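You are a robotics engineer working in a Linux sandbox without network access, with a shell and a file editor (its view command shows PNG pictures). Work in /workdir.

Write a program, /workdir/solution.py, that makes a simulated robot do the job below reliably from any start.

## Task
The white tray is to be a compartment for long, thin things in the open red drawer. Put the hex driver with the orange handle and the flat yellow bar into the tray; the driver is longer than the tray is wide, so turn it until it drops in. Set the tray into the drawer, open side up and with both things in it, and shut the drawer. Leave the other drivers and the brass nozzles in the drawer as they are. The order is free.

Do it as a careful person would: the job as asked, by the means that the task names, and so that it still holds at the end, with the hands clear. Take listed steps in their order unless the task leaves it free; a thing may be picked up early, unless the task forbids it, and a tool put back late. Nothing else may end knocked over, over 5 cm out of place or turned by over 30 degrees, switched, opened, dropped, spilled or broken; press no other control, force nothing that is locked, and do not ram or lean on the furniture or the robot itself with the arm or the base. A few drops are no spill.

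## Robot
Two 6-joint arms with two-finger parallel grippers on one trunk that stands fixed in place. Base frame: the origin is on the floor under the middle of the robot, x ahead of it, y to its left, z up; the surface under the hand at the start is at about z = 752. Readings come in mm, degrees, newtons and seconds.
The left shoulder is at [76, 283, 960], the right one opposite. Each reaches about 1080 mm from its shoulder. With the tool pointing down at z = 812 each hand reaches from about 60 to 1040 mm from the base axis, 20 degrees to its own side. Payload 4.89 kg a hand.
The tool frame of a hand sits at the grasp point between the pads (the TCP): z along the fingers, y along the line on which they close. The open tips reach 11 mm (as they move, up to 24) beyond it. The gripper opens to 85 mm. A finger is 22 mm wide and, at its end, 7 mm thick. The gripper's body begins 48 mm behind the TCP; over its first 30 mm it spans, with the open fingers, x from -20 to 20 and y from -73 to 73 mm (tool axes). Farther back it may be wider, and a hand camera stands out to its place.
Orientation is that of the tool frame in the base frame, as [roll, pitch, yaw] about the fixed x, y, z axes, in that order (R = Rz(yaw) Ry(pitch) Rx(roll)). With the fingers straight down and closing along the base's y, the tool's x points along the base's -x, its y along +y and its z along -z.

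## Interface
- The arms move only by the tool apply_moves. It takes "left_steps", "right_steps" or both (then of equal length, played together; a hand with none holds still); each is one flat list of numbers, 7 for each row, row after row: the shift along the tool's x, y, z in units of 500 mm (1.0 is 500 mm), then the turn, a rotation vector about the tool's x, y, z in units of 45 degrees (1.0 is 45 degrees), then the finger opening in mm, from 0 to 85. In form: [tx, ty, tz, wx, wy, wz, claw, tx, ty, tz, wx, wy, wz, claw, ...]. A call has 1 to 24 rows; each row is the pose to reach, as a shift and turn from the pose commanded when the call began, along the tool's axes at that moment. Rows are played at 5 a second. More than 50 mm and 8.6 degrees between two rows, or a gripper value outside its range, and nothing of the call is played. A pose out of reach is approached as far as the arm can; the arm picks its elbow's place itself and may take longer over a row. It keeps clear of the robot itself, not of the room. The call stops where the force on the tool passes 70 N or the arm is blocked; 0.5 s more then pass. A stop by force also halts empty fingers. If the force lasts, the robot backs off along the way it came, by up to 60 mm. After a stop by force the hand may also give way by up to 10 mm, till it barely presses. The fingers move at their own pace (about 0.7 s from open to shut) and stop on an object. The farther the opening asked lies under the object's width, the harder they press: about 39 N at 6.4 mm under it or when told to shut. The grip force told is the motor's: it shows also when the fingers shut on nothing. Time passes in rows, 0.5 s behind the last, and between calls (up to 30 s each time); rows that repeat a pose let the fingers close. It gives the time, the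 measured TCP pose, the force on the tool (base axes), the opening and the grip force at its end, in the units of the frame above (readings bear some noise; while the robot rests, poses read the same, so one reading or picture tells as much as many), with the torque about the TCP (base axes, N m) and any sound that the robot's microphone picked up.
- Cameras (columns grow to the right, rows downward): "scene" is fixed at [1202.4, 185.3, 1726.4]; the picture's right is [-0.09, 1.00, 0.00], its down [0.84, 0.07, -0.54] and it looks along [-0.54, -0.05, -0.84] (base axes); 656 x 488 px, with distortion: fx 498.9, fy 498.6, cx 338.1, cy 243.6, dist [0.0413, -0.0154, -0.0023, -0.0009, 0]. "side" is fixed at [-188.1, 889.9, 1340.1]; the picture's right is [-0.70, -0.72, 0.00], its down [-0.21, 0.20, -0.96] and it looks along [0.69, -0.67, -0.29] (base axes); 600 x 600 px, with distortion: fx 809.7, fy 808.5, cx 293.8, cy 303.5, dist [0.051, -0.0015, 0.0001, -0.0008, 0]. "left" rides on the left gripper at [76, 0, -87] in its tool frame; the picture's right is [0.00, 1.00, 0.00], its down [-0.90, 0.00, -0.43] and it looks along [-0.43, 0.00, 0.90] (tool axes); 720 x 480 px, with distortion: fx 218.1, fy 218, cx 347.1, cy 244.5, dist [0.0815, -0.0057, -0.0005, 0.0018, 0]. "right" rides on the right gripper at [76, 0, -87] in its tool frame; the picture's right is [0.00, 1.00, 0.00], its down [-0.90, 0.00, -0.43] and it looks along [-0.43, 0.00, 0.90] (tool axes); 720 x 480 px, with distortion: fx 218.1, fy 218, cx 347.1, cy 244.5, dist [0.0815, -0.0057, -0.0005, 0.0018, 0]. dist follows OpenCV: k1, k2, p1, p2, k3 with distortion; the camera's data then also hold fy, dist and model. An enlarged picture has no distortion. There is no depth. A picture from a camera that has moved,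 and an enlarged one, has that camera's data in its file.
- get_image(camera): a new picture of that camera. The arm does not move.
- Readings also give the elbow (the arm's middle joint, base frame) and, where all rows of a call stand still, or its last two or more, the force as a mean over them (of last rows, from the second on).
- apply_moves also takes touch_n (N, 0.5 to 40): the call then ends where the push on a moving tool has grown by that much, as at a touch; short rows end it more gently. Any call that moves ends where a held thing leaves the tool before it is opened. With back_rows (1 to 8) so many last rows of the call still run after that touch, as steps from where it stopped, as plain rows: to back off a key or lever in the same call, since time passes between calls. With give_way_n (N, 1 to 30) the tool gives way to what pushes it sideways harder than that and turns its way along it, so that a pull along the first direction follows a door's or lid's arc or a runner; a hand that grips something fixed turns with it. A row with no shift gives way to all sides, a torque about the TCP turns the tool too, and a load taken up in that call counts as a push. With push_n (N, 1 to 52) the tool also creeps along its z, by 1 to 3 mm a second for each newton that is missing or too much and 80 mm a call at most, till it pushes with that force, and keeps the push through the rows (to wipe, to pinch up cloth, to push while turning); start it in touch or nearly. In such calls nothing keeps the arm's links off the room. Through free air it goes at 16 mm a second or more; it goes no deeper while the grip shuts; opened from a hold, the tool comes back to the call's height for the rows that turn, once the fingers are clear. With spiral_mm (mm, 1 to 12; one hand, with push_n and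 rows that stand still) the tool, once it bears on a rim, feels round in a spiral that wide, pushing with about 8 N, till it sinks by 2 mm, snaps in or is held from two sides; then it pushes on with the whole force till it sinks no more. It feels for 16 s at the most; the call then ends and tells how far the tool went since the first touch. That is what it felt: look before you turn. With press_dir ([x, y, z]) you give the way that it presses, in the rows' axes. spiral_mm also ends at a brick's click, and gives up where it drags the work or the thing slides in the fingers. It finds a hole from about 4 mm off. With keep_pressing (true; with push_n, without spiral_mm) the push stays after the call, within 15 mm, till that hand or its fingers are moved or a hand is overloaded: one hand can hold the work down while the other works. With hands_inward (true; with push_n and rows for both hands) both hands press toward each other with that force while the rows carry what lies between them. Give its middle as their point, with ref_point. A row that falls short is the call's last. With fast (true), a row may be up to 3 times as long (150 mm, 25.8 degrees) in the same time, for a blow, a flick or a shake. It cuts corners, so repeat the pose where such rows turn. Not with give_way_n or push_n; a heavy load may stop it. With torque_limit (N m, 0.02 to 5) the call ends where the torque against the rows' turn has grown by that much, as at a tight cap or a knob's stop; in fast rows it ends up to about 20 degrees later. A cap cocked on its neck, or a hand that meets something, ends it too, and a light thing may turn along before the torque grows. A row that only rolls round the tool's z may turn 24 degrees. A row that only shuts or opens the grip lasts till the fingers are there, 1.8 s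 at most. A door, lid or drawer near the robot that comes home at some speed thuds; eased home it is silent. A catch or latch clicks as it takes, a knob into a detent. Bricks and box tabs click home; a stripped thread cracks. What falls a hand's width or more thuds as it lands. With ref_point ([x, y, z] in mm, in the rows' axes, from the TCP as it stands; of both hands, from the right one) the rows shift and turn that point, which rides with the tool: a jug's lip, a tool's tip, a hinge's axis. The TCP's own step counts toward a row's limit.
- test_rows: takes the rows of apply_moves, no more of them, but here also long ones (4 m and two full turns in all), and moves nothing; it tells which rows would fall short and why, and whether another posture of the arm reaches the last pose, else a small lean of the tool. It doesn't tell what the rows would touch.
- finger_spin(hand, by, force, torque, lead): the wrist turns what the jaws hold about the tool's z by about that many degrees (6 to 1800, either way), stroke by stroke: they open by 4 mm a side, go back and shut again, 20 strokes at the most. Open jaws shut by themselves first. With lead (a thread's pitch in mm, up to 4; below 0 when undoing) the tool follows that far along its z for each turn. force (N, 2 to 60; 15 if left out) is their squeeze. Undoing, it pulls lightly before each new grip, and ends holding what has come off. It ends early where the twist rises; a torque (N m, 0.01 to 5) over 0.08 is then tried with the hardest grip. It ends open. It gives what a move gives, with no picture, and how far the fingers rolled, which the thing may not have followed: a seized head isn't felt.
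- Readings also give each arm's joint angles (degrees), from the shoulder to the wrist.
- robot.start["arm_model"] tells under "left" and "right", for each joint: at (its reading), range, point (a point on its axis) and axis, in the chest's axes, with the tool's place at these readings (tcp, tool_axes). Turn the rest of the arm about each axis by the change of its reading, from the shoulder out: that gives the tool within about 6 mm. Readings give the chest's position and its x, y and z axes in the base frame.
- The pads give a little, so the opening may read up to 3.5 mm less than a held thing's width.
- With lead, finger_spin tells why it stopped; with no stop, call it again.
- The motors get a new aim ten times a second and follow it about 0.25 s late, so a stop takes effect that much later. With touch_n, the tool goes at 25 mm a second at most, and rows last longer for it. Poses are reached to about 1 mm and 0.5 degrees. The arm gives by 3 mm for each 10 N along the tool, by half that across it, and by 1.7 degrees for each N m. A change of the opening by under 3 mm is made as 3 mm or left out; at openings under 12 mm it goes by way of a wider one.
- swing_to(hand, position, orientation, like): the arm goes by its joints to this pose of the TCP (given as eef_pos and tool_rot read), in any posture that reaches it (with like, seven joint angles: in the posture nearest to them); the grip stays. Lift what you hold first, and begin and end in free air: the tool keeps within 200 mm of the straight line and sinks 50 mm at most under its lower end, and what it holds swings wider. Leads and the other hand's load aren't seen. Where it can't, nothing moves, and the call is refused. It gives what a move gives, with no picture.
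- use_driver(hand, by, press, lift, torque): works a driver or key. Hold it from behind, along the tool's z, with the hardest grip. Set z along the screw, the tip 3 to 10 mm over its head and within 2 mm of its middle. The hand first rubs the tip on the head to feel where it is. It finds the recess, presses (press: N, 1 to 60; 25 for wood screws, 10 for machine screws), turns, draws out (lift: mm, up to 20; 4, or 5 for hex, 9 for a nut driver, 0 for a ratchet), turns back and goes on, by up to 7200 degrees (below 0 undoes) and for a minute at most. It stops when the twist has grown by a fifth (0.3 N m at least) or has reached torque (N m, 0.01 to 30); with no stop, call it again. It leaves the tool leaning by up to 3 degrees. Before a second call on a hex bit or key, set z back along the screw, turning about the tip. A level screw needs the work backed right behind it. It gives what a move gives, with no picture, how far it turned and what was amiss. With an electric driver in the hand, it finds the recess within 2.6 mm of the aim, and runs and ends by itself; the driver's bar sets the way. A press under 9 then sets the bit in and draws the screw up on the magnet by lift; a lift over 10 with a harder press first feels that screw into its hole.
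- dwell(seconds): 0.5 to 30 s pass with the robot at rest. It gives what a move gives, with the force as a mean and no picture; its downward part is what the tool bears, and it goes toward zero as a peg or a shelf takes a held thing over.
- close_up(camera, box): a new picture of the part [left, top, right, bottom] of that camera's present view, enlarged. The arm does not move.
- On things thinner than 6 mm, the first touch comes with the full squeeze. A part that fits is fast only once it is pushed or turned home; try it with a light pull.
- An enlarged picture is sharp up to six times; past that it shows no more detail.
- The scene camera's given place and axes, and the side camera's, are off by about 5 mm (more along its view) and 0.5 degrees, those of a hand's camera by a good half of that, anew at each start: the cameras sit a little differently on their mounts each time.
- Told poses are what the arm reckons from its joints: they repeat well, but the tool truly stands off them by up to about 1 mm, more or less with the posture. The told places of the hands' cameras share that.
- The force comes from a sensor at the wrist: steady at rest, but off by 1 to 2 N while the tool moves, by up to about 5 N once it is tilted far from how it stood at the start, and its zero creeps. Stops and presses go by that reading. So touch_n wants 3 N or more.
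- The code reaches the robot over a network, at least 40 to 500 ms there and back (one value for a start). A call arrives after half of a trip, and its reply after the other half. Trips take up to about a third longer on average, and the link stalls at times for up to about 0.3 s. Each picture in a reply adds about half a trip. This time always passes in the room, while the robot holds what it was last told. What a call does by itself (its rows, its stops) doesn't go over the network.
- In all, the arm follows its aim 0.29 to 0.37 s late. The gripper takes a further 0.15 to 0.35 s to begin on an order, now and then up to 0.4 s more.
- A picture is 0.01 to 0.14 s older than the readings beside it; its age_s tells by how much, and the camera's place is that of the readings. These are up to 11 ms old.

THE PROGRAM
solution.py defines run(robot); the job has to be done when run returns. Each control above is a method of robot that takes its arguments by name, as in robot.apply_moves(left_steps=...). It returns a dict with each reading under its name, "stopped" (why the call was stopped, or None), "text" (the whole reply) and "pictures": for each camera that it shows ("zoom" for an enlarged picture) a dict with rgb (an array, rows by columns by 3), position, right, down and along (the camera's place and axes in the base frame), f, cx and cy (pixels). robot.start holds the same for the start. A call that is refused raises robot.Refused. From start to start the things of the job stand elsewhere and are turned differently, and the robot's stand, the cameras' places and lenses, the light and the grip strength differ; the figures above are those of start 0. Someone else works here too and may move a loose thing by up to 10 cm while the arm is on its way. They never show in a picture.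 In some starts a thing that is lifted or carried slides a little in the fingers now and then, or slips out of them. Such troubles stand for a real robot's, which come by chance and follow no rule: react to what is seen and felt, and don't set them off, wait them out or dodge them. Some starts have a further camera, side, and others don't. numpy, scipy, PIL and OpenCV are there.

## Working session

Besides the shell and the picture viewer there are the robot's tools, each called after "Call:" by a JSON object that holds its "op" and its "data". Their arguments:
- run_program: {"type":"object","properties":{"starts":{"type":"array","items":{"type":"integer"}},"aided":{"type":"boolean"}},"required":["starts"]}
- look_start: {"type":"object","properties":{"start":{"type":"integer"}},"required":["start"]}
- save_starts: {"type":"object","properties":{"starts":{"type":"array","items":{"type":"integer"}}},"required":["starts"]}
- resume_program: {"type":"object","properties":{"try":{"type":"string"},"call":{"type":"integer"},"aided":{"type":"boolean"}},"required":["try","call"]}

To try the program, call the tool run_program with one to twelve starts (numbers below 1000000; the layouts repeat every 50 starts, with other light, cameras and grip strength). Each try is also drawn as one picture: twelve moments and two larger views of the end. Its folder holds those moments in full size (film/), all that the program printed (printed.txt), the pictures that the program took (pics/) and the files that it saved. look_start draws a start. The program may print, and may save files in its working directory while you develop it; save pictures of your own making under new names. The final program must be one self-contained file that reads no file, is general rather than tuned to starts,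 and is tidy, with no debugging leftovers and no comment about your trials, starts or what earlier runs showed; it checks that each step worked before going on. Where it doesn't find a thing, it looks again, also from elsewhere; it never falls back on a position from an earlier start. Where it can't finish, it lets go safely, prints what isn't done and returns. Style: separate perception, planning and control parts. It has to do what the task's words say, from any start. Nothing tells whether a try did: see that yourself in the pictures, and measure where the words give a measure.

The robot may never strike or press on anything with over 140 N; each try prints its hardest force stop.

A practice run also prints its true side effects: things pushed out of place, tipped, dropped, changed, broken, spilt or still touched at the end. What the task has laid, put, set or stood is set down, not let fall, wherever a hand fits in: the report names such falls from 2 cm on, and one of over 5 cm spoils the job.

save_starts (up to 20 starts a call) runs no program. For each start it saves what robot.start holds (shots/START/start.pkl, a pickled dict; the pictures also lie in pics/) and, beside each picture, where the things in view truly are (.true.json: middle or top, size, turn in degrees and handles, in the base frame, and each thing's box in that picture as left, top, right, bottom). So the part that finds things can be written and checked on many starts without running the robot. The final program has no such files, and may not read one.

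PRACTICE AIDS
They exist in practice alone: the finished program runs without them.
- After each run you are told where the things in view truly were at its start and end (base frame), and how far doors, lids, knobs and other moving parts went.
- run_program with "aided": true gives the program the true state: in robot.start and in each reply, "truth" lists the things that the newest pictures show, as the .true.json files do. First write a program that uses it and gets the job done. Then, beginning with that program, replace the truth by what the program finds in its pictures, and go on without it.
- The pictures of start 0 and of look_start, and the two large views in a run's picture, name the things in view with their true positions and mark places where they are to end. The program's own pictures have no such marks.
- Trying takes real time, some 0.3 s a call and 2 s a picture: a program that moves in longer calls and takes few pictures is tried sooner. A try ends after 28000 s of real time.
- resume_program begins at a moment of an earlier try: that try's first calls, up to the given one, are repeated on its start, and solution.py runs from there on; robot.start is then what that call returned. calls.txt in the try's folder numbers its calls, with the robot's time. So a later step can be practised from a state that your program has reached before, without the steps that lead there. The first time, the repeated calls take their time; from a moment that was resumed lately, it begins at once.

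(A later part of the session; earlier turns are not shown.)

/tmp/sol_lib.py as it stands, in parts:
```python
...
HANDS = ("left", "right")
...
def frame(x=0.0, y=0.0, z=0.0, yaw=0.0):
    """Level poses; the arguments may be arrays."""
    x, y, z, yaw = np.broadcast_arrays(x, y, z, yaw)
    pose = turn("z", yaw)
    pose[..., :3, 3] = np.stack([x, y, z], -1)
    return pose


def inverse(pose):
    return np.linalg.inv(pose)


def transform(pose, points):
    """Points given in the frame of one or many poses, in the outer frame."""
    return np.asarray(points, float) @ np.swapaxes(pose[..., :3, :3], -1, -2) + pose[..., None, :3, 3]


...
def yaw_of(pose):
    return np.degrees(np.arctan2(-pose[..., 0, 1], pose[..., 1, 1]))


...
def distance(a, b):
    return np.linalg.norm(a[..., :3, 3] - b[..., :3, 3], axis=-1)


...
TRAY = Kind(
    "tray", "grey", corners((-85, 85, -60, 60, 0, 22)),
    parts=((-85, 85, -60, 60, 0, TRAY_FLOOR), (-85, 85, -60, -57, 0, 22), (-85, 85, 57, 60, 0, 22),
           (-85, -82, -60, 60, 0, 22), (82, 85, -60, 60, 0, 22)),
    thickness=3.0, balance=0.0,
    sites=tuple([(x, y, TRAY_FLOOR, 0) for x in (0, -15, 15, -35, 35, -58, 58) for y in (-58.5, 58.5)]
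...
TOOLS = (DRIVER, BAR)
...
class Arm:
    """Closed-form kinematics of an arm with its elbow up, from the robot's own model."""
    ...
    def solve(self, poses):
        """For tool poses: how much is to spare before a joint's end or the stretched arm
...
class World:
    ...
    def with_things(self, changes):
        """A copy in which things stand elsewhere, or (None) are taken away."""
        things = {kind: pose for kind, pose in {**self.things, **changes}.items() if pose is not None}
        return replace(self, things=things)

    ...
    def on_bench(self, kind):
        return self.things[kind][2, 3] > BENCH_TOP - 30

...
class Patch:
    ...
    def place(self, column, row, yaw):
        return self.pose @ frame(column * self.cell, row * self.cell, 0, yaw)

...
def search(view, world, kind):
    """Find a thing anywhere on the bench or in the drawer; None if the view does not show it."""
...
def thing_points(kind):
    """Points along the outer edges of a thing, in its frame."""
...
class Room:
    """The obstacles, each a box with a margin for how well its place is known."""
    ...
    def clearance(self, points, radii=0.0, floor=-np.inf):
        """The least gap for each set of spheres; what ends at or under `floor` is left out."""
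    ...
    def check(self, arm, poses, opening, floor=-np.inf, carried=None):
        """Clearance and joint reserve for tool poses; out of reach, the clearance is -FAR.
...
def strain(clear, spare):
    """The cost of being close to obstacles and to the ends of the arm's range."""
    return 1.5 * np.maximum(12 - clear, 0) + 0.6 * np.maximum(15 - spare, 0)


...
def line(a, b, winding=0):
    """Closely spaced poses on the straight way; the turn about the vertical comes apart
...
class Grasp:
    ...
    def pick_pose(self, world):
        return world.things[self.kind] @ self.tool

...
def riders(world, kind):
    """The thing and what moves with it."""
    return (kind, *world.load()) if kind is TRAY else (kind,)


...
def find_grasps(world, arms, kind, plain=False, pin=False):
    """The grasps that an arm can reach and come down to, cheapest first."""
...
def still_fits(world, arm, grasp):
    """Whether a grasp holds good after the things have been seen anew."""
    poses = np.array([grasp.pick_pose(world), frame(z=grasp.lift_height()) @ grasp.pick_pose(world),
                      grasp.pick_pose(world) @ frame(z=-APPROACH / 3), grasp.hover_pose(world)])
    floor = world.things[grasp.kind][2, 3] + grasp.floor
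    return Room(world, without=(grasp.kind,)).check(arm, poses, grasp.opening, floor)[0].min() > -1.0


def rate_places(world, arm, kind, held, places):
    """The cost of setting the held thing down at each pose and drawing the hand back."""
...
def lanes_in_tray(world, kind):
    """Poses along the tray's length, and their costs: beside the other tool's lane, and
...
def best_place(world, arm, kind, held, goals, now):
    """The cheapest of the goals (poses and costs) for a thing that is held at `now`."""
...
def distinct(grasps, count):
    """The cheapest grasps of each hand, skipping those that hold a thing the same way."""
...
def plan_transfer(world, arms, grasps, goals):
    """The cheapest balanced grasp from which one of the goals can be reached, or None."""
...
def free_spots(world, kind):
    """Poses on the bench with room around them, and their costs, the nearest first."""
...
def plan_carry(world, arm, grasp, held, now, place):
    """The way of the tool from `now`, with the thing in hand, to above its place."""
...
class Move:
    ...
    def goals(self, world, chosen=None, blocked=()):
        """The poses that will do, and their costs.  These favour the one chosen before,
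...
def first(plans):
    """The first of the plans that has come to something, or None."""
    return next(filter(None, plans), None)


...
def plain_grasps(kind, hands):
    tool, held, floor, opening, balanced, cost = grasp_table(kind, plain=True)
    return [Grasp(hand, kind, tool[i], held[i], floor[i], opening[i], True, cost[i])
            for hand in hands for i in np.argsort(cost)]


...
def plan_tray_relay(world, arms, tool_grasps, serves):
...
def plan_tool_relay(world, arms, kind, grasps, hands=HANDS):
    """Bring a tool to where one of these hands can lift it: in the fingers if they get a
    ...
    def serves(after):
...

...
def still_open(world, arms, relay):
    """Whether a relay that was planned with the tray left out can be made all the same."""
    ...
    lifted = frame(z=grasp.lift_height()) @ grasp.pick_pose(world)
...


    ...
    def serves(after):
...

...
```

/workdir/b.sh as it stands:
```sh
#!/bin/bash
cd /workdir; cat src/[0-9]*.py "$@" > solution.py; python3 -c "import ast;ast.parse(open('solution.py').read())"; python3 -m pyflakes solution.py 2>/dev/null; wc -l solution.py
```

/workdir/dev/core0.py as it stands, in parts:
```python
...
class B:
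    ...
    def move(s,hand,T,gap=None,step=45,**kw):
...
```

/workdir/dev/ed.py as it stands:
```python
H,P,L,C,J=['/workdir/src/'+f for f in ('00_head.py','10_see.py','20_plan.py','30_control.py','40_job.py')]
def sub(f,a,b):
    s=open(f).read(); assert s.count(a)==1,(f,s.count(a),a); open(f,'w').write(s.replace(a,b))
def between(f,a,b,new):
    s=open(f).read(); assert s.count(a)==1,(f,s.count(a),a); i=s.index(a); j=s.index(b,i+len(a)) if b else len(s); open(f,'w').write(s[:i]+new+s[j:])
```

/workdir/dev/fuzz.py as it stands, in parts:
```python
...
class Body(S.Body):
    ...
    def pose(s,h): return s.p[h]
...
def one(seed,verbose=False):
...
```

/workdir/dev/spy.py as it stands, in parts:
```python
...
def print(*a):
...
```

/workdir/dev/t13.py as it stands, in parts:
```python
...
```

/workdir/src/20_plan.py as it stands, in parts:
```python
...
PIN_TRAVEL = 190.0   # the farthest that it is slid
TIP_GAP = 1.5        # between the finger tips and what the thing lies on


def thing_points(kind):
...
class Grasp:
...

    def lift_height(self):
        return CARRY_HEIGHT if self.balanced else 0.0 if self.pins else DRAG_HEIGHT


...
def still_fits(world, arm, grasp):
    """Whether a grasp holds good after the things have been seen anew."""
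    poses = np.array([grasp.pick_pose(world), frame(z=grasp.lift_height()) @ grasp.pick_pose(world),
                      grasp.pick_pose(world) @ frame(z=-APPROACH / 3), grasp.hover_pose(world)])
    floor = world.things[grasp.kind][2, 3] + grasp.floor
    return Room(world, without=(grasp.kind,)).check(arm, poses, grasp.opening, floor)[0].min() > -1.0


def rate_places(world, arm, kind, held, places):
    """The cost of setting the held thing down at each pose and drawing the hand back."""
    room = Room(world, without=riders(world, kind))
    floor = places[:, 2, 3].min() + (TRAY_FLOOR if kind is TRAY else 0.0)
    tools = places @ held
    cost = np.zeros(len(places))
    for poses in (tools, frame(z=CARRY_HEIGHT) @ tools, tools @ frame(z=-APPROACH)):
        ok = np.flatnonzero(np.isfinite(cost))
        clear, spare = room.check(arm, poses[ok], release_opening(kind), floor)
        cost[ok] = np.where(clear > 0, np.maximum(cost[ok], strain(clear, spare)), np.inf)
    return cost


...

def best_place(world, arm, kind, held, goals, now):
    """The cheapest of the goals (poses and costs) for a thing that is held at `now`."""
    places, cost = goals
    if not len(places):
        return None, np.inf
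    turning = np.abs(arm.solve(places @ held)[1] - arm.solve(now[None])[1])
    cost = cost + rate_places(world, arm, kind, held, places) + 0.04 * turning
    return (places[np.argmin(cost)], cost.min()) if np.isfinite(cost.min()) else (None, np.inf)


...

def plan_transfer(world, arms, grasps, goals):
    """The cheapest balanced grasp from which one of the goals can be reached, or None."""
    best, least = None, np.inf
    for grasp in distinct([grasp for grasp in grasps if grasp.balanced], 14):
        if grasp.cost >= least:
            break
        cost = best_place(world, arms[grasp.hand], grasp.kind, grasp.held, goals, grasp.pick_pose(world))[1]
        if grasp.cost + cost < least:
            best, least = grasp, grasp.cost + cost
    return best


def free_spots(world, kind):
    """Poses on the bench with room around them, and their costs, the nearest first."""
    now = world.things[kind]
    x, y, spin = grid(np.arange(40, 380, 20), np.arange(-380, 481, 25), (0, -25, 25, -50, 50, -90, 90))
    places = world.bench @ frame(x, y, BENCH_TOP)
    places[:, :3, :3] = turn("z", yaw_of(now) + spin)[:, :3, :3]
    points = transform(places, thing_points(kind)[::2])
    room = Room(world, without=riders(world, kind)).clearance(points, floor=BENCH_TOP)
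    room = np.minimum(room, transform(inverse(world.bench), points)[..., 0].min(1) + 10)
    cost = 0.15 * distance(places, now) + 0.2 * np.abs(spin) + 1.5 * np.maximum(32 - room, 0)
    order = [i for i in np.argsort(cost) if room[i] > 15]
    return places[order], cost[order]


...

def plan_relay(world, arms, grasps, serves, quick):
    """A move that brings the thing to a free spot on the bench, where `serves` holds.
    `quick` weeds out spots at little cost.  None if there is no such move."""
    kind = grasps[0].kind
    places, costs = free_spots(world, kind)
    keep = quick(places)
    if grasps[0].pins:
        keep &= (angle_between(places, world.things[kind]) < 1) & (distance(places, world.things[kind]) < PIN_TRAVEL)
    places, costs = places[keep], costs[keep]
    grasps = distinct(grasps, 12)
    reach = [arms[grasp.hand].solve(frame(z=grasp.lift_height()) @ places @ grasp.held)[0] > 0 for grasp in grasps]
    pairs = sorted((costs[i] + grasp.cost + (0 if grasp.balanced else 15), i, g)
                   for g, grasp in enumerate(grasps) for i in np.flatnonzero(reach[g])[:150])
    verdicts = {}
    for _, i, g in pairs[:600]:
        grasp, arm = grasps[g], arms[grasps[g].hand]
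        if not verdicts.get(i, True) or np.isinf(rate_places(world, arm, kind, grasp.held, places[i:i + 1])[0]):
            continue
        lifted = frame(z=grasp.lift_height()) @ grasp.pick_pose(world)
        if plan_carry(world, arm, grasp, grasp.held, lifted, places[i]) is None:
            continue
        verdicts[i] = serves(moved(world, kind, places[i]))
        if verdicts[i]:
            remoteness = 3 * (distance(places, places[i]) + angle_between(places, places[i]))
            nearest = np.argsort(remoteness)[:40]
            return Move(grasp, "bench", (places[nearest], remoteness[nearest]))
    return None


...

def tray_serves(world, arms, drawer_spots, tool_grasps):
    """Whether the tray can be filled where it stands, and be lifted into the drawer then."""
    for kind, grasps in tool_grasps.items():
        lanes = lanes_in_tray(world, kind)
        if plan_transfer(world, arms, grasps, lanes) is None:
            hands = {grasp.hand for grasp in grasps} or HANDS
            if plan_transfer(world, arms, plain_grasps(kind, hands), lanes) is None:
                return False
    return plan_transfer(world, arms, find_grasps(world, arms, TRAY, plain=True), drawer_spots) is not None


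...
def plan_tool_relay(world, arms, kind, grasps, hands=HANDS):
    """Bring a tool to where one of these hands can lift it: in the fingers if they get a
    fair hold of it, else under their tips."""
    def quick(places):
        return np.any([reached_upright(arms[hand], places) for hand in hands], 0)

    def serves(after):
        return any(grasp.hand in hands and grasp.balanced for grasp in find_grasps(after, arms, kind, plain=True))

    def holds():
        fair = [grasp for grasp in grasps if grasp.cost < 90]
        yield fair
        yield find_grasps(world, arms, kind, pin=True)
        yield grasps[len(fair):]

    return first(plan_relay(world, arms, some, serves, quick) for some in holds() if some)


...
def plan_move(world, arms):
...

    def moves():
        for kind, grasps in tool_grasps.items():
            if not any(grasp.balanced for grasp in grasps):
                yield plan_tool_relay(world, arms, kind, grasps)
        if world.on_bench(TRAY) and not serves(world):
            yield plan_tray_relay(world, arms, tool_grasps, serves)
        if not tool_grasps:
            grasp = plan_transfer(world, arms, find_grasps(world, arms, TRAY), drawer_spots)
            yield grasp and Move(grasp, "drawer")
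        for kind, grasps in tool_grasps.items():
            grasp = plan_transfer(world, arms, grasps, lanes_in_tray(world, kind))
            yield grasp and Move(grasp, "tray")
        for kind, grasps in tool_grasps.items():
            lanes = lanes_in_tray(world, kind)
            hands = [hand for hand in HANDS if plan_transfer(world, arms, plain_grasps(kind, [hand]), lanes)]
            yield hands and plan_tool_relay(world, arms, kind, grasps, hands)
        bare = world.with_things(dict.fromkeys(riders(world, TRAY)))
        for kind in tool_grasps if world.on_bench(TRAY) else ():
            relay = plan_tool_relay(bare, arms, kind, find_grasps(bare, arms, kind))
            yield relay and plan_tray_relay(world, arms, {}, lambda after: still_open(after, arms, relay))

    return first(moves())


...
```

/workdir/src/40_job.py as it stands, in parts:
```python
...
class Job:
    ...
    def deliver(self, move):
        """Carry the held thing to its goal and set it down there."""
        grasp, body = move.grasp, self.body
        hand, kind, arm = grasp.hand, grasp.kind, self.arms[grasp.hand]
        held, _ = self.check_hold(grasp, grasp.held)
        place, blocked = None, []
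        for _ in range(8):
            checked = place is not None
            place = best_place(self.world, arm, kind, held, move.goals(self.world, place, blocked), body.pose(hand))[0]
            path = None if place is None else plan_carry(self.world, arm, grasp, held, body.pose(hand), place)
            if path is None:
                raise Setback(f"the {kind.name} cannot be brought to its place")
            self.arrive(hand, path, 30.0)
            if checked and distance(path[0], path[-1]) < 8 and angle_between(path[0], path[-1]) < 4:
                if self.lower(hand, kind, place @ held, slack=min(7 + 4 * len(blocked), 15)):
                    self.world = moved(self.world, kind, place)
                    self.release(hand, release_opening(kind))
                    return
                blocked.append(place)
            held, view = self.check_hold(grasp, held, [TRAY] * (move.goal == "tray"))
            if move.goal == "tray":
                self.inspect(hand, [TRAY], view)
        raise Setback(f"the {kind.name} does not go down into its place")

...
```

```bash
cd /workdir/dev; export PYTHONPATH=.:$PYTHONPATH; cat > t33.py <<'E'
import fuzz, numpy as np
S=fuzz.S
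pc=S.plan_carry; bp=S.best_place
def pc2(world,arm,grasp,held,now,place):
    r=pc(world,arm,grasp,held,now,place)
    if r is None and grasp.balanced:
        room=S.Room(world,without=S.riders(world,grasp.kind)); carried=S.transform(S.inverse(held),S.thing_points(grasp.kind))
        above=S.frame(z=36)@place@held; P=np.array([now,above])
        print('no carry',P[:,:3,3],S.yaw_of(P),room.check(arm,P,16.,carried=carried),arm.solve(P)[1])
        l=S.line(now,above); print(room.check(arm,l,16.,carried=carried)[0][::3]); print(room.clearance(arm.solve(l)[2],S.Arm.RADII)[::3])
        for i in range(13): print(i,room.clearance(arm.solve(P)[2][:,i:i+1],S.Arm.RADII[i:i+1]),end='; ')
        raise KeyboardInterrupt
    return r
S.plan_carry=pc2
for s in (140,129):
    try: fuzz.one(s)
    except KeyboardInterrupt: print()
E
python t33.py
```

```text
no carry [[ 689. -222.  964.]
 [ 892.   13.  967.]] [75. 21.] (array([22.,  9.]), array([48.,  2.])) [74.  2.]
[ 22.  34.  36.  25.   9.   6.   6.   0. -12. -24. -21. -15.   2.   9.]
[40. 40. 40. 40. 40. 40. 40. 40. 32. 21. 17. 13. 17.  9.]
0 [40. 29.]; 1 [40. 29.]; 2 [40. 40.]; 3 [40. 40.]; 4 [40. 40.]; 5 [40. 35.]; 6 [40.  9.]; 7 [40. 40.]; 8 [40. 40.]; 9 [40. 40.]; 10 [40. 40.]; 11 [40. 40.]; 12 [40. 40.]; 
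no carry [[1015.  -86.  960.]
 [ 881.   35.  963.]] [167. -90.] (array([10., 26.]), array([15.,  6.])) [ 162. -105.]
[ 10.  15. -40. -40. -40. -40.  25.  19.  16.  15.  15.  15.  16.  19.]
[40. 40. 40. 40. 40. 40. 40. 40. 40. 40. 40. 40. 40. 40.]
0 [40. 40.]; 1 [40. 40.]; 2 [40. 40.]; 3 [40. 40.]; 4 [40. 40.]; 5 [40. 40.]; 6 [40. 40.]; 7 [40. 40.]; 8 [40. 40.]; 9 [40. 40.]; 10 [40. 40.]; 11 [40. 40.]; 12 [40. 40.]; 
```

```bash
cd /workdir/dev; export PYTHONPATH=.:$PYTHONPATH; cat > e42.py <<'E'
from ed import *
sub(L, '''TIP_GAP = 1.5        # between the finger tips and what the thing lies on
''', '''TIP_GAP = 1.5        # between the finger tips and what the thing lies on
RESERVE = 5.0        # of the arm's range, kept in a plan for how the thing may come to sit in the fingers
''')
sub(L, '''def rate_places(world, arm, kind, held, places):''', '''def rate_places(world, arm, kind, held, places, reserve=RESERVE):''')
sub(L, '''np.where(clear > 0, np.maximum(cost[ok], strain(clear, spare)), np.inf)''', '''np.where((clear > 0) & (spare > reserve), np.maximum(cost[ok], strain(clear, spare)), np.inf)''')
sub(L, '''def best_place(world, arm, kind, held, goals, now):''', '''def best_place(world, arm, kind, held, goals, now, reserve=RESERVE):''')
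sub(L, '''rate_places(world, arm, kind, held, places) + 0.04''', '''rate_places(world, arm, kind, held, places, reserve) + 0.04''')
between(L, 'def plan_transfer(', 'def free_spots(', '''def plan_transfer(world, arms, grasps, goals, with_way=False):
    """The cheapest balanced grasp from which one of the goals can be reached, or None.
    `with_way` also makes sure that there is a way to it."""
    best, least = None, np.inf
    for grasp in distinct([grasp for grasp in grasps if grasp.balanced], 14):
        if grasp.cost >= least:
            break
        arm = arms[grasp.hand]
        place, cost = best_place(world, arm, grasp.kind, grasp.held, goals, grasp.pick_pose(world))
        if grasp.cost + cost < least and (not with_way or can_carry(world, arm, grasp, place)):
            best, least = grasp, grasp.cost + cost
    return best


''')
sub(L, '''def plan_relay(''', '''def can_carry(world, arm, grasp, place):
    return plan_carry(world, arm, grasp, grasp.held, grasp.lifted_pose(world), place) is not None


def plan_relay(''')
sub(L, '''        lifted = frame(z=grasp.lift_height()) @ grasp.pick_pose(world)
        if plan_carry(world, arm, grasp, grasp.held, lifted, places[i]) is None:
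''', '''        if not can_carry(world, arm, grasp, places[i]):
''')
sub(L, '''    lifted = frame(z=grasp.lift_height()) @ grasp.pick_pose(world)
    return (still_fits(world, arm, grasp) and plan_carry(world, arm, grasp, grasp.held, lifted, place) is not None
            and distance(world.things[TRAY], place) > 170)
''', '''    return (distance(world.things[TRAY], place) > 170 and still_fits(world, arm, grasp)
            and can_carry(world, arm, grasp, place))
''')
sub(L, '''    def lift_height(self):
''', '''    def lifted_pose(self, world):
        return frame(z=self.lift_height()) @ self.pick_pose(world)

    def lift_height(self):
''')
sub(L, '''    poses = np.array([grasp.pick_pose(world), frame(z=grasp.lift_height()) @ grasp.pick_pose(world),
''', '''    poses = np.array([grasp.pick_pose(world), grasp.lifted_pose(world),
''')
sub(L, '''find_grasps(world, arms, TRAY), drawer_spots)
            yield''', '''find_grasps(world, arms, TRAY), drawer_spots, with_way=True)
            yield''')
sub(L, '''plan_transfer(world, arms, grasps, lanes_in_tray(world, kind))
''', '''plan_transfer(world, arms, grasps, lanes_in_tray(world, kind), with_way=True)
''')
sub(L, '''            hands = [hand for hand in HANDS if plan_transfer(world, arms, plain_grasps(kind, [hand]), lanes)]
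            yield hands and plan_tool_relay(world, arms, kind, grasps, hands)
        bare = world.with_things(dict.fromkeys(riders(world, TRAY)))
        for kind in tool_grasps if world.on_bench(TRAY) else ():
            relay = plan_tool_relay(bare, arms, kind, find_grasps(bare, arms, kind))
            yield relay and plan_tray_relay(world, arms, {}, lambda after: still_open(after, arms, relay))
''', '''            hands = [hand for hand in HANDS if hand not in lifters(world, arms, kind)
                     and plan_transfer(world, arms, plain_grasps(kind, [hand]), lanes)]
            yield hands and plan_tool_relay(world, arms, kind, grasps, hands)
        if world.on_bench(TRAY):
            bare = world.with_things(dict.fromkeys(riders(world, TRAY)))
            for kind in tool_grasps:
                relay = not lifters(world, arms, kind) and plan_tool_relay(bare, arms, kind, find_grasps(bare, arms, kind))
                yield relay and plan_tray_relay(world, arms, {}, lambda after: still_open(after, arms, relay))
            yield plan_tray_relay(world, arms, tool_grasps, lambda after: serves(after) and
                                  distance(after.things[TRAY], world.things[TRAY]) > 80)
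''')
sub(L, '''        return any(grasp.hand in hands and grasp.balanced for grasp in find_grasps(after, arms, kind, plain=True))
''', '''        return not lifters(after, arms, kind).isdisjoint(hands)
''')
sub(L, '''def tray_serves(''', '''def lifters(world, arms, kind):
    """The hands that can lift a thing from where it lies by a plain grasp."""
    return {grasp.hand for grasp in find_grasps(world, arms, kind, plain=True) if grasp.balanced}


def tray_serves(''')
sub(J, '''            place = best_place(self.world, arm, kind, held, move.goals(self.world, place, blocked), body.pose(hand))[0]
''', '''            goals = move.goals(self.world, place, blocked)
            place, _ = best_place(self.world, arm, kind, held, goals, body.pose(hand), reserve=0.0)
''')
E
python e42.py;  (python fuzz.py -v 140 265 > /tmp/a.txt &  python fuzz.py -v 129 159 224 > /tmp/b.txt; wait); cat /tmp/a.txt /tmp/b.txt | cut -c1-150
```

```text
Still running in the background as job /tmp/bash_jobs.1000/57014eb2df79 (pid 4875).
```

```bash
cat /tmp/a.txt /tmp/b.txt | cut -c1-150; ps aux | grep fuzz | head -3; kill -- -4875; cd /workdir/dev; export PYTHONPATH=.:$PYTHONPATH; cat > t34.py <<'E'
import fuzz, numpy as np, time, sys, signal, traceback
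S=fuzz.S
def h(*a):
    traceback.print_stack(limit=14); sys.exit()
signal.signal(signal.SIGALRM,h); signal.alarm(40)
pp=S.plan_path
def pp2(*a,**k):
    t=time.time(); r=pp(*a,**k)
    if time.time()-t>.5: print('path',r is not None,round(time.time()-t,1))
    return r
S.plan_path=pp2
fuzz.one(int(sys.argv[1]),True)
E
python t34.py 140 2>&1 | cut -c1-160 | tail -40
```

```text
140 bench [526.  17.] driver [416. 196.] 61 bar [ 164. -236.] -105 tray [359.  20.] -159 OK cpu 11
   left driver tilt 24 skew 0 cant 0 at [-20.   0.] open 37 bal 1 cost 15 -> tray [353.  36.]
   left bar tilt 24 skew 0 cant 0 at [4. 0.] open 34 bal 1 cost 12 -> tray [368.  -3.]
   left tray tilt 0 skew 0 cant 0 at [  0. -58.] open 21 bal 1 cost 14 -> drawer [-131.  127.]
265 bench [726.  17.] driver [ 87. -21.] -69 bar [  39. -422.] 65 tray [280.   7.] 90 FAILED cpu 40
   FAIL no move
ok 1 of 2 cpu 25.2 moves [1 0 0 1]
129 bench [676. -33.] driver [126. 366.] -37 bar [364. -59.] -13 tray [282.  80.] 90 OK cpu 10
   left tray tilt 24 skew 0 cant 0 at [-4. 58.] open 21 bal 1 cost 16 -> bench [180.  95.]
   left driver tilt 0 skew 0 cant 0 at [-24.   0.] open 37 bal 1 cost 0 -> tray [163.  95.]
   right bar tilt 45 skew 0 cant 0 at [-37.  -0.] open 34 bal 0 cost 44 -> bench [100. -30.]
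   left bar tilt 12 skew 0 cant 0 at [2. 0.] open 34 bal 1 cost 6 -> tray [205.  95.]
   left tray tilt 0 skew 0 cant 0 at [ 0. 58.] open 21 bal 1 cost 9 -> drawer [-121.  111.]
159 bench [676. -33.] driver [166. 298.] 130 bar [393. -39.] 165 tray [245.  30.] -20 OK cpu 28
   right tray tilt 12 skew 0 cant 0 at [  2. -58.] open 21 bal 1 cost 9 -> bench [140.  20.]
   right bar tilt 45 skew 0 cant 0 at [37.  0.] open 34 bal 0 cost 50 -> bench [200. 195.]
   left driver tilt 0 skew 0 cant 0 at [-24.   0.] open 37 bal 1 cost 0 -> tray [134.   4.]
   left bar tilt 0 skew 0 cant 0 at [0. 0.] open 34 bal 1 cost 0 -> tray [149.  43.]
   right tray tilt 0 skew 0 cant 0 at [  0. -58.] open 21 bal 1 cost 9 -> drawer [-121.  111.]
224 bench [676. -33.] driver [ 71. 259.] -139 bar [410. 125.] -131 tray [191. 150.] 126 FAILED cpu 543
   left driver tilt 0 skew 0 cant 0 at [-24.   0.] open 37 bal 1 cost 0 -> tray [205. 160.]
   left tray tilt 0 skew 0 cant 0 at [ 0. 58.] open 21 bal 1 cost 0 -> bench [160.  70.]
   left tray tilt 0 skew 0 cant 0 at [ 0. 58.] open 21 bal 1 cost 0 -> bench [200. 145.]
   left tray tilt 0 skew 0 cant 0 at [ 0. 58.] open 21 bal 1 cost 0 -> bench [120. 145.]
   left tray tilt 0 skew 0 cant 0 at [ 0. 58.] open 21 bal 1 cost 0 -> bench [200. 170.]
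   left tray tilt 0 skew 0 cant 0 at [ 0. 58.] open 21 bal 1 cost 0 -> bench [120. 170.]
   left tray tilt 0 skew 0 cant 0 at [ 0. 58.] open 21 bal 1 cost 0 -> bench [200. 195.]
   left tray tilt 0 skew 0 cant 0 at [ 0. 58.] open 21 bal 1 cost 0 -> bench [160. 270.]
   left tray tilt 0 skew 0 cant 0 at [ 0. 58.] open 21 bal 1 cost 0 -> bench [200. 345.]
   left tray tilt 0 skew 0 cant 0 at [ 0. 58.] open 21 bal 1 cost 0 -> bench [160. 420.]
   left tray tilt 0 skew 0 cant 0 at [ 0. 58.] open 21 bal 1 cost 0 -> bench [120. 345.]
   left tray tilt 0 skew 0 cant 0 at [ 0. 58.] open 21 bal 1 cost 0 -> bench [200. 370.]
ok 2 of 3 cpu 193.5 moves [0 0 0 0 0 2 0 0 0 0 0 0 0 0 0 0 0 0 0 0 0 0 0 0 0 0 0 0 0 0 0 0 1]
agent     4908  0.0  0.0   4320  2692 ?        S    15:23   0:00 grep fuzz
path False 1.0
path False 0.9
140 bench [526.  17.] driver [416. 196.] 61 bar [ 164. -236.] -105 tray [359.  20.] -159 OK cpu 11
   left driver tilt 24 skew 0 cant 0 at [-20.   0.] open 37 bal 1 cost 15 -> tray [353.  36.]
   left bar tilt 24 skew 0 cant 0 at [4. 0.] open 34 bal 1 cost 12 -> tray [368.  -3.]
   left tray tilt 0 skew 0 cant 0 at [  0. -58.] open 21 bal 1 cost 14 -> drawer [-131.  127.]bash: kill: (-4875) - No such process
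```

```bash
cd /workdir/dev; export PYTHONPATH=.:$PYTHONPATH; cat > e43.py <<'E'
from ed import *
s=open(L).read().replace('plan_tool_relay','plan_fetch'); open(L,'w').write(s)
sub(L, '''    """Bring a tool to where one of these hands can lift it: in the fingers if they get a
    fair hold of it, else under their tips."""''', '''    """Bring a thing to where one of these hands can lift it: in the fingers if they get a
    fair hold of it, else, if it is a tool, under their tips."""''')
sub(L, '''        yield find_grasps(world, arms, kind, pin=True)
''', '''        yield kind in TOOLS and find_grasps(world, arms, kind, pin=True)
''')
sub(L, '''            yield plan_tray_relay(world, arms, tool_grasps, serves)
''', '''            yield plan_tray_relay(world, arms, tool_grasps, serves)
            if not lifters(world, arms, TRAY):
                yield plan_fetch(world, arms, TRAY, find_grasps(world, arms, TRAY))
''')
between(L, '''        if world.on_bench(TRAY):
            bare''', '''
    return first(moves())''', '''        hemmed_in = [kind for kind in tool_grasps if not lifters(world, arms, kind)]
        if world.on_bench(TRAY):
            bare = world.with_things(dict.fromkeys(riders(world, TRAY)))
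            for kind in hemmed_in:
                relay = plan_fetch(bare, arms, kind, find_grasps(bare, arms, kind))
                yield relay and plan_tray_relay(world, arms, {}, lambda after: still_open(after, arms, relay))
            if not hemmed_in:
                yield plan_tray_relay(world, arms, tool_grasps, serves_elsewhere)
''')
sub(L, '''    def moves():
''', '''    def serves_elsewhere(after):
        return distance(after.things[TRAY], world.things[TRAY]) > 80 and serves(after)

    def moves():
''')
E
python e43.py;  (timeout 300 python fuzz.py -v 265 > /tmp/a.txt & timeout 300 python fuzz.py -v 224 > /tmp/b.txt; wait); cat /tmp/a.txt /tmp/b.txt | cut -c1-150; (timeout 270 python fuzz.py 0:15 > /tmp/a.txt & timeout 270 python fuzz.py 15:30 > /tmp/b.txt; wait); cat /tmp/a.txt /tmp/b.txt | cut -c1-150
```

```text
265 bench [726.  17.] driver [ 87. -21.] -69 bar [  39. -422.] 65 tray [280.   7.] 90 OK cpu 33
   left tray tilt 35 skew 0 cant 0 at [84. -5.] open 21 bal 0 cost 32 -> bench [160. 120.]
   left tray tilt 24 skew 0 cant 0 at [-4. 58.] open 21 bal 1 cost 12 -> bench [ 100. -230.]
   right driver tilt 0 skew 0 cant 0 at [-24.   0.] open 37 bal 1 cost 3 -> tray [ 117. -230.]
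   right bar tilt 0 skew 0 cant 0 at [0. 0.] open 34 bal 1 cost 0 -> tray [  75. -230.]
   right tray tilt 0 skew 0 cant 0 at [  0. -58.] open 21 bal 1 cost 9 -> drawer [-131.  127.]
ok 1 of 1 cpu 33.1 moves [0 0 0 0 0 1]
224 bench [676. -33.] driver [ 71. 259.] -139 bar [410. 125.] -131 tray [191. 150.] 126 FAILED cpu 3
   left driver tilt 0 skew 0 cant 0 at [-24.   0.] open 37 bal 1 cost 0 -> tray [205. 160.]
   FAIL no move
ok 0 of 1 cpu 2.8 moves [0 1]
ok 15 of 15 cpu 7.6 moves [0 0 0 8 6 1]
ok 15 of 15 cpu 8.4 moves [0 0 0 6 9]
```

```bash
cd /workdir; cat > dev/t35.py <<'E'
import glob,re,numpy as np
for f in sorted(glob.glob('/workdir/runs/01[0-5]*/log.txt')):
    last={}; held=set(); bench=None
    for l in open(f):
        m=re.search(r'bench \[\s*(\S+)\s+(\S+?)\s*\]',l)
        if m: bench=np.array([float(m[1]),float(m[2])])
        if 'lower' in l or 'in hand' in l or 'left the tool' in l or 'draw from' in l or 'DROP' in l:
            for k in cur: last.pop(k,None)
        m=re.search(r'MOVE.* (?:left|right) (\w+)',l)
        if m: cur=[m[1]] if m[1]!='tray' else ['tray','bar','driver']
        m=re.search(r'(?:settle|search) (\w+) \[\s*(\S+)\s+(\S+)\s+(\S+?)\s*\] yaw (\S+)',l)
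        if m:
            p=np.array([float(m[i]) for i in (2,3,5)])
            if m[1] in last and np.linalg.norm(p[:2]-last[m[1]][:2])>15: print(f.split('/')[3],m[1],(last[m[1]][:2]-bench).round(),'->',(p[:2]-bench).round(),'d',np.linalg.norm(p[:2]-last[m[1]][:2]).round(),'dyaw',((p[2]-last[m[1]][2]+90)%180-90).round(),'base',p[:2].round())
            last[m[1]]=p
E
python dev/t35.py
```

```text
010_start2 bar [ 198. -234.] -> [ 289. -209.] d 95.0 dyaw -3.0 base [ 917. -243.]
010_start8 driver [ 66. 176.] -> [ 90. 221.] d 51.0 dyaw -0.0 base [714. 140.]
011_start10 bar [  87. -121.] -> [ 174. -138.] d 89.0 dyaw 10.0 base [ 898. -169.]
011_start13 driver [204. 426.] -> [233. 461.] d 45.0 dyaw -0.0 base [904. 428.]
011_start13 driver [233. 461.] -> [204. 426.] d 45.0 dyaw 0.0 base [875. 393.]
011_start15 bar [ 226. -296.] -> [ 165. -339.] d 74.0 dyaw -2.0 base [ 740. -368.]
011_start17 driver [320. 132.] -> [343. 178.] d 52.0 dyaw 4.0 base [968. 146.]
012_start6 bar [ 188. -278.] -> [ 135. -222.] d 77.0 dyaw 0.0 base [ 760. -108.]
012_start9 tray [159.  -3.] -> [124. 133.] d 141.0 dyaw -2.0 base [800. 100.]
012_start9 driver [164.  15.] -> [129. 152.] d 141.0 dyaw -1.0 base [805. 119.]
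013_start24 bar [ 288. -247.] -> [ 208. -224.] d 84.0 dyaw -0.0 base [ 835. -210.]
015_start28 bar [-90.  66.] -> [-101.  103.] d 38.0 dyaw -0.0 base [473. -28.]
```

```bash
cd /workdir; grep -n -B4 -A5 "driver \[ *90[0-9]" runs/011_start13/log.txt | cut -c1-170 | head -24; cd dev; PYTHONPATH=.:$PYTHONPATH python t13.py '../runs/011_start13/d*driver.pkl' | cut -c1-170
```

```text
15-   #8 search bar [ 809.7 -119.8  905. ] yaw 46.0 tilt 0.0  ERR [ 4.1 -2.6  0. ] yaw -0.0 tt 0 sc 0.99 sh 1.00
16-   #9 settle bar [ 809.5 -119.6  905. ] yaw 46.1 tilt 0.0  ERR [ 4.1 -2.3  0. ] yaw 0.1 tt 0 sc 1.00 sh 1.00
17-   #12 shift None
18-   #12 search tray [870.2  32.6 911. ] yaw 153.6 tilt 0.0  ERR [2.3 1.6 0. ] yaw -0.4 tt 0 sc 1.00 sh 1.00
19:   #12 search driver [904.  427.7 910. ] yaw 47.1 tilt 0.0  ERR [45.9  1.6  0. ] yaw -179.9 tt 0 sc 0.76 sh 0.98
20-   #12 search bar [ 803.1 -121.5  905. ] yaw 46.0 tilt 0.0  ERR [-1.7  1.   0. ] yaw 0.0 tt 0 sc 1.00 sh 1.00
21-   #13 settle bar [ 803.8 -120.8  905. ] yaw 46.2 tilt 0.0  ERR [-0.7  1.   0. ] yaw 0.2 tt 0 sc 1.00 sh 1.00
22-   clutter [(525, 548, 30, 15), (424, 502, 68, 36), (527, 453, 27, 13), (490, 356, 17, 15), (422, 296, 23, 17), (478, 106, 25, 17)]
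23-MOVE #13 t26.4 left driver -> tray tilt 12 skew 0 cant 0 at [-26.   0.] open 37 bal 1 cost 6
24-   #16 settle driver [875.  393.4 910. ] yaw -132.5 tilt 0.0  ERR [-0.9  0.5  0. ] yaw 0.5 tt 0 sc 0.94 sh 1.00
011_start13/d012_008_search_driver.pkl was True now [  45.9    1.6    0.  -179.9    0.     0. ] (np.float64(0.76), np.float64(0.98)) dist 686
011_start13/d023_013_hand_driver.pkl was True now [-3.8  0.7 -3.6  0.1  1.1  0. ] (0.0, 0.0) dist 107
('hand', 'driver') 2 found 2 mean [-2.3  0.8 -1.9  0.3] sd [1.5 0.1 1.6 0.2]
('search', 'driver') 2 found 2 mean [ 22.3   1.1   0.  -89.7] sd [23.6  0.5  0.  90.2]
('settle', 'driver') 5 found 5 mean [-0.8  0.4  0.   0.7] sd [0.2 0.3 0.  0.2]
```

```bash
cd /workdir; ./b.sh dev/spy.py
```

```text
1977 solution.py
```

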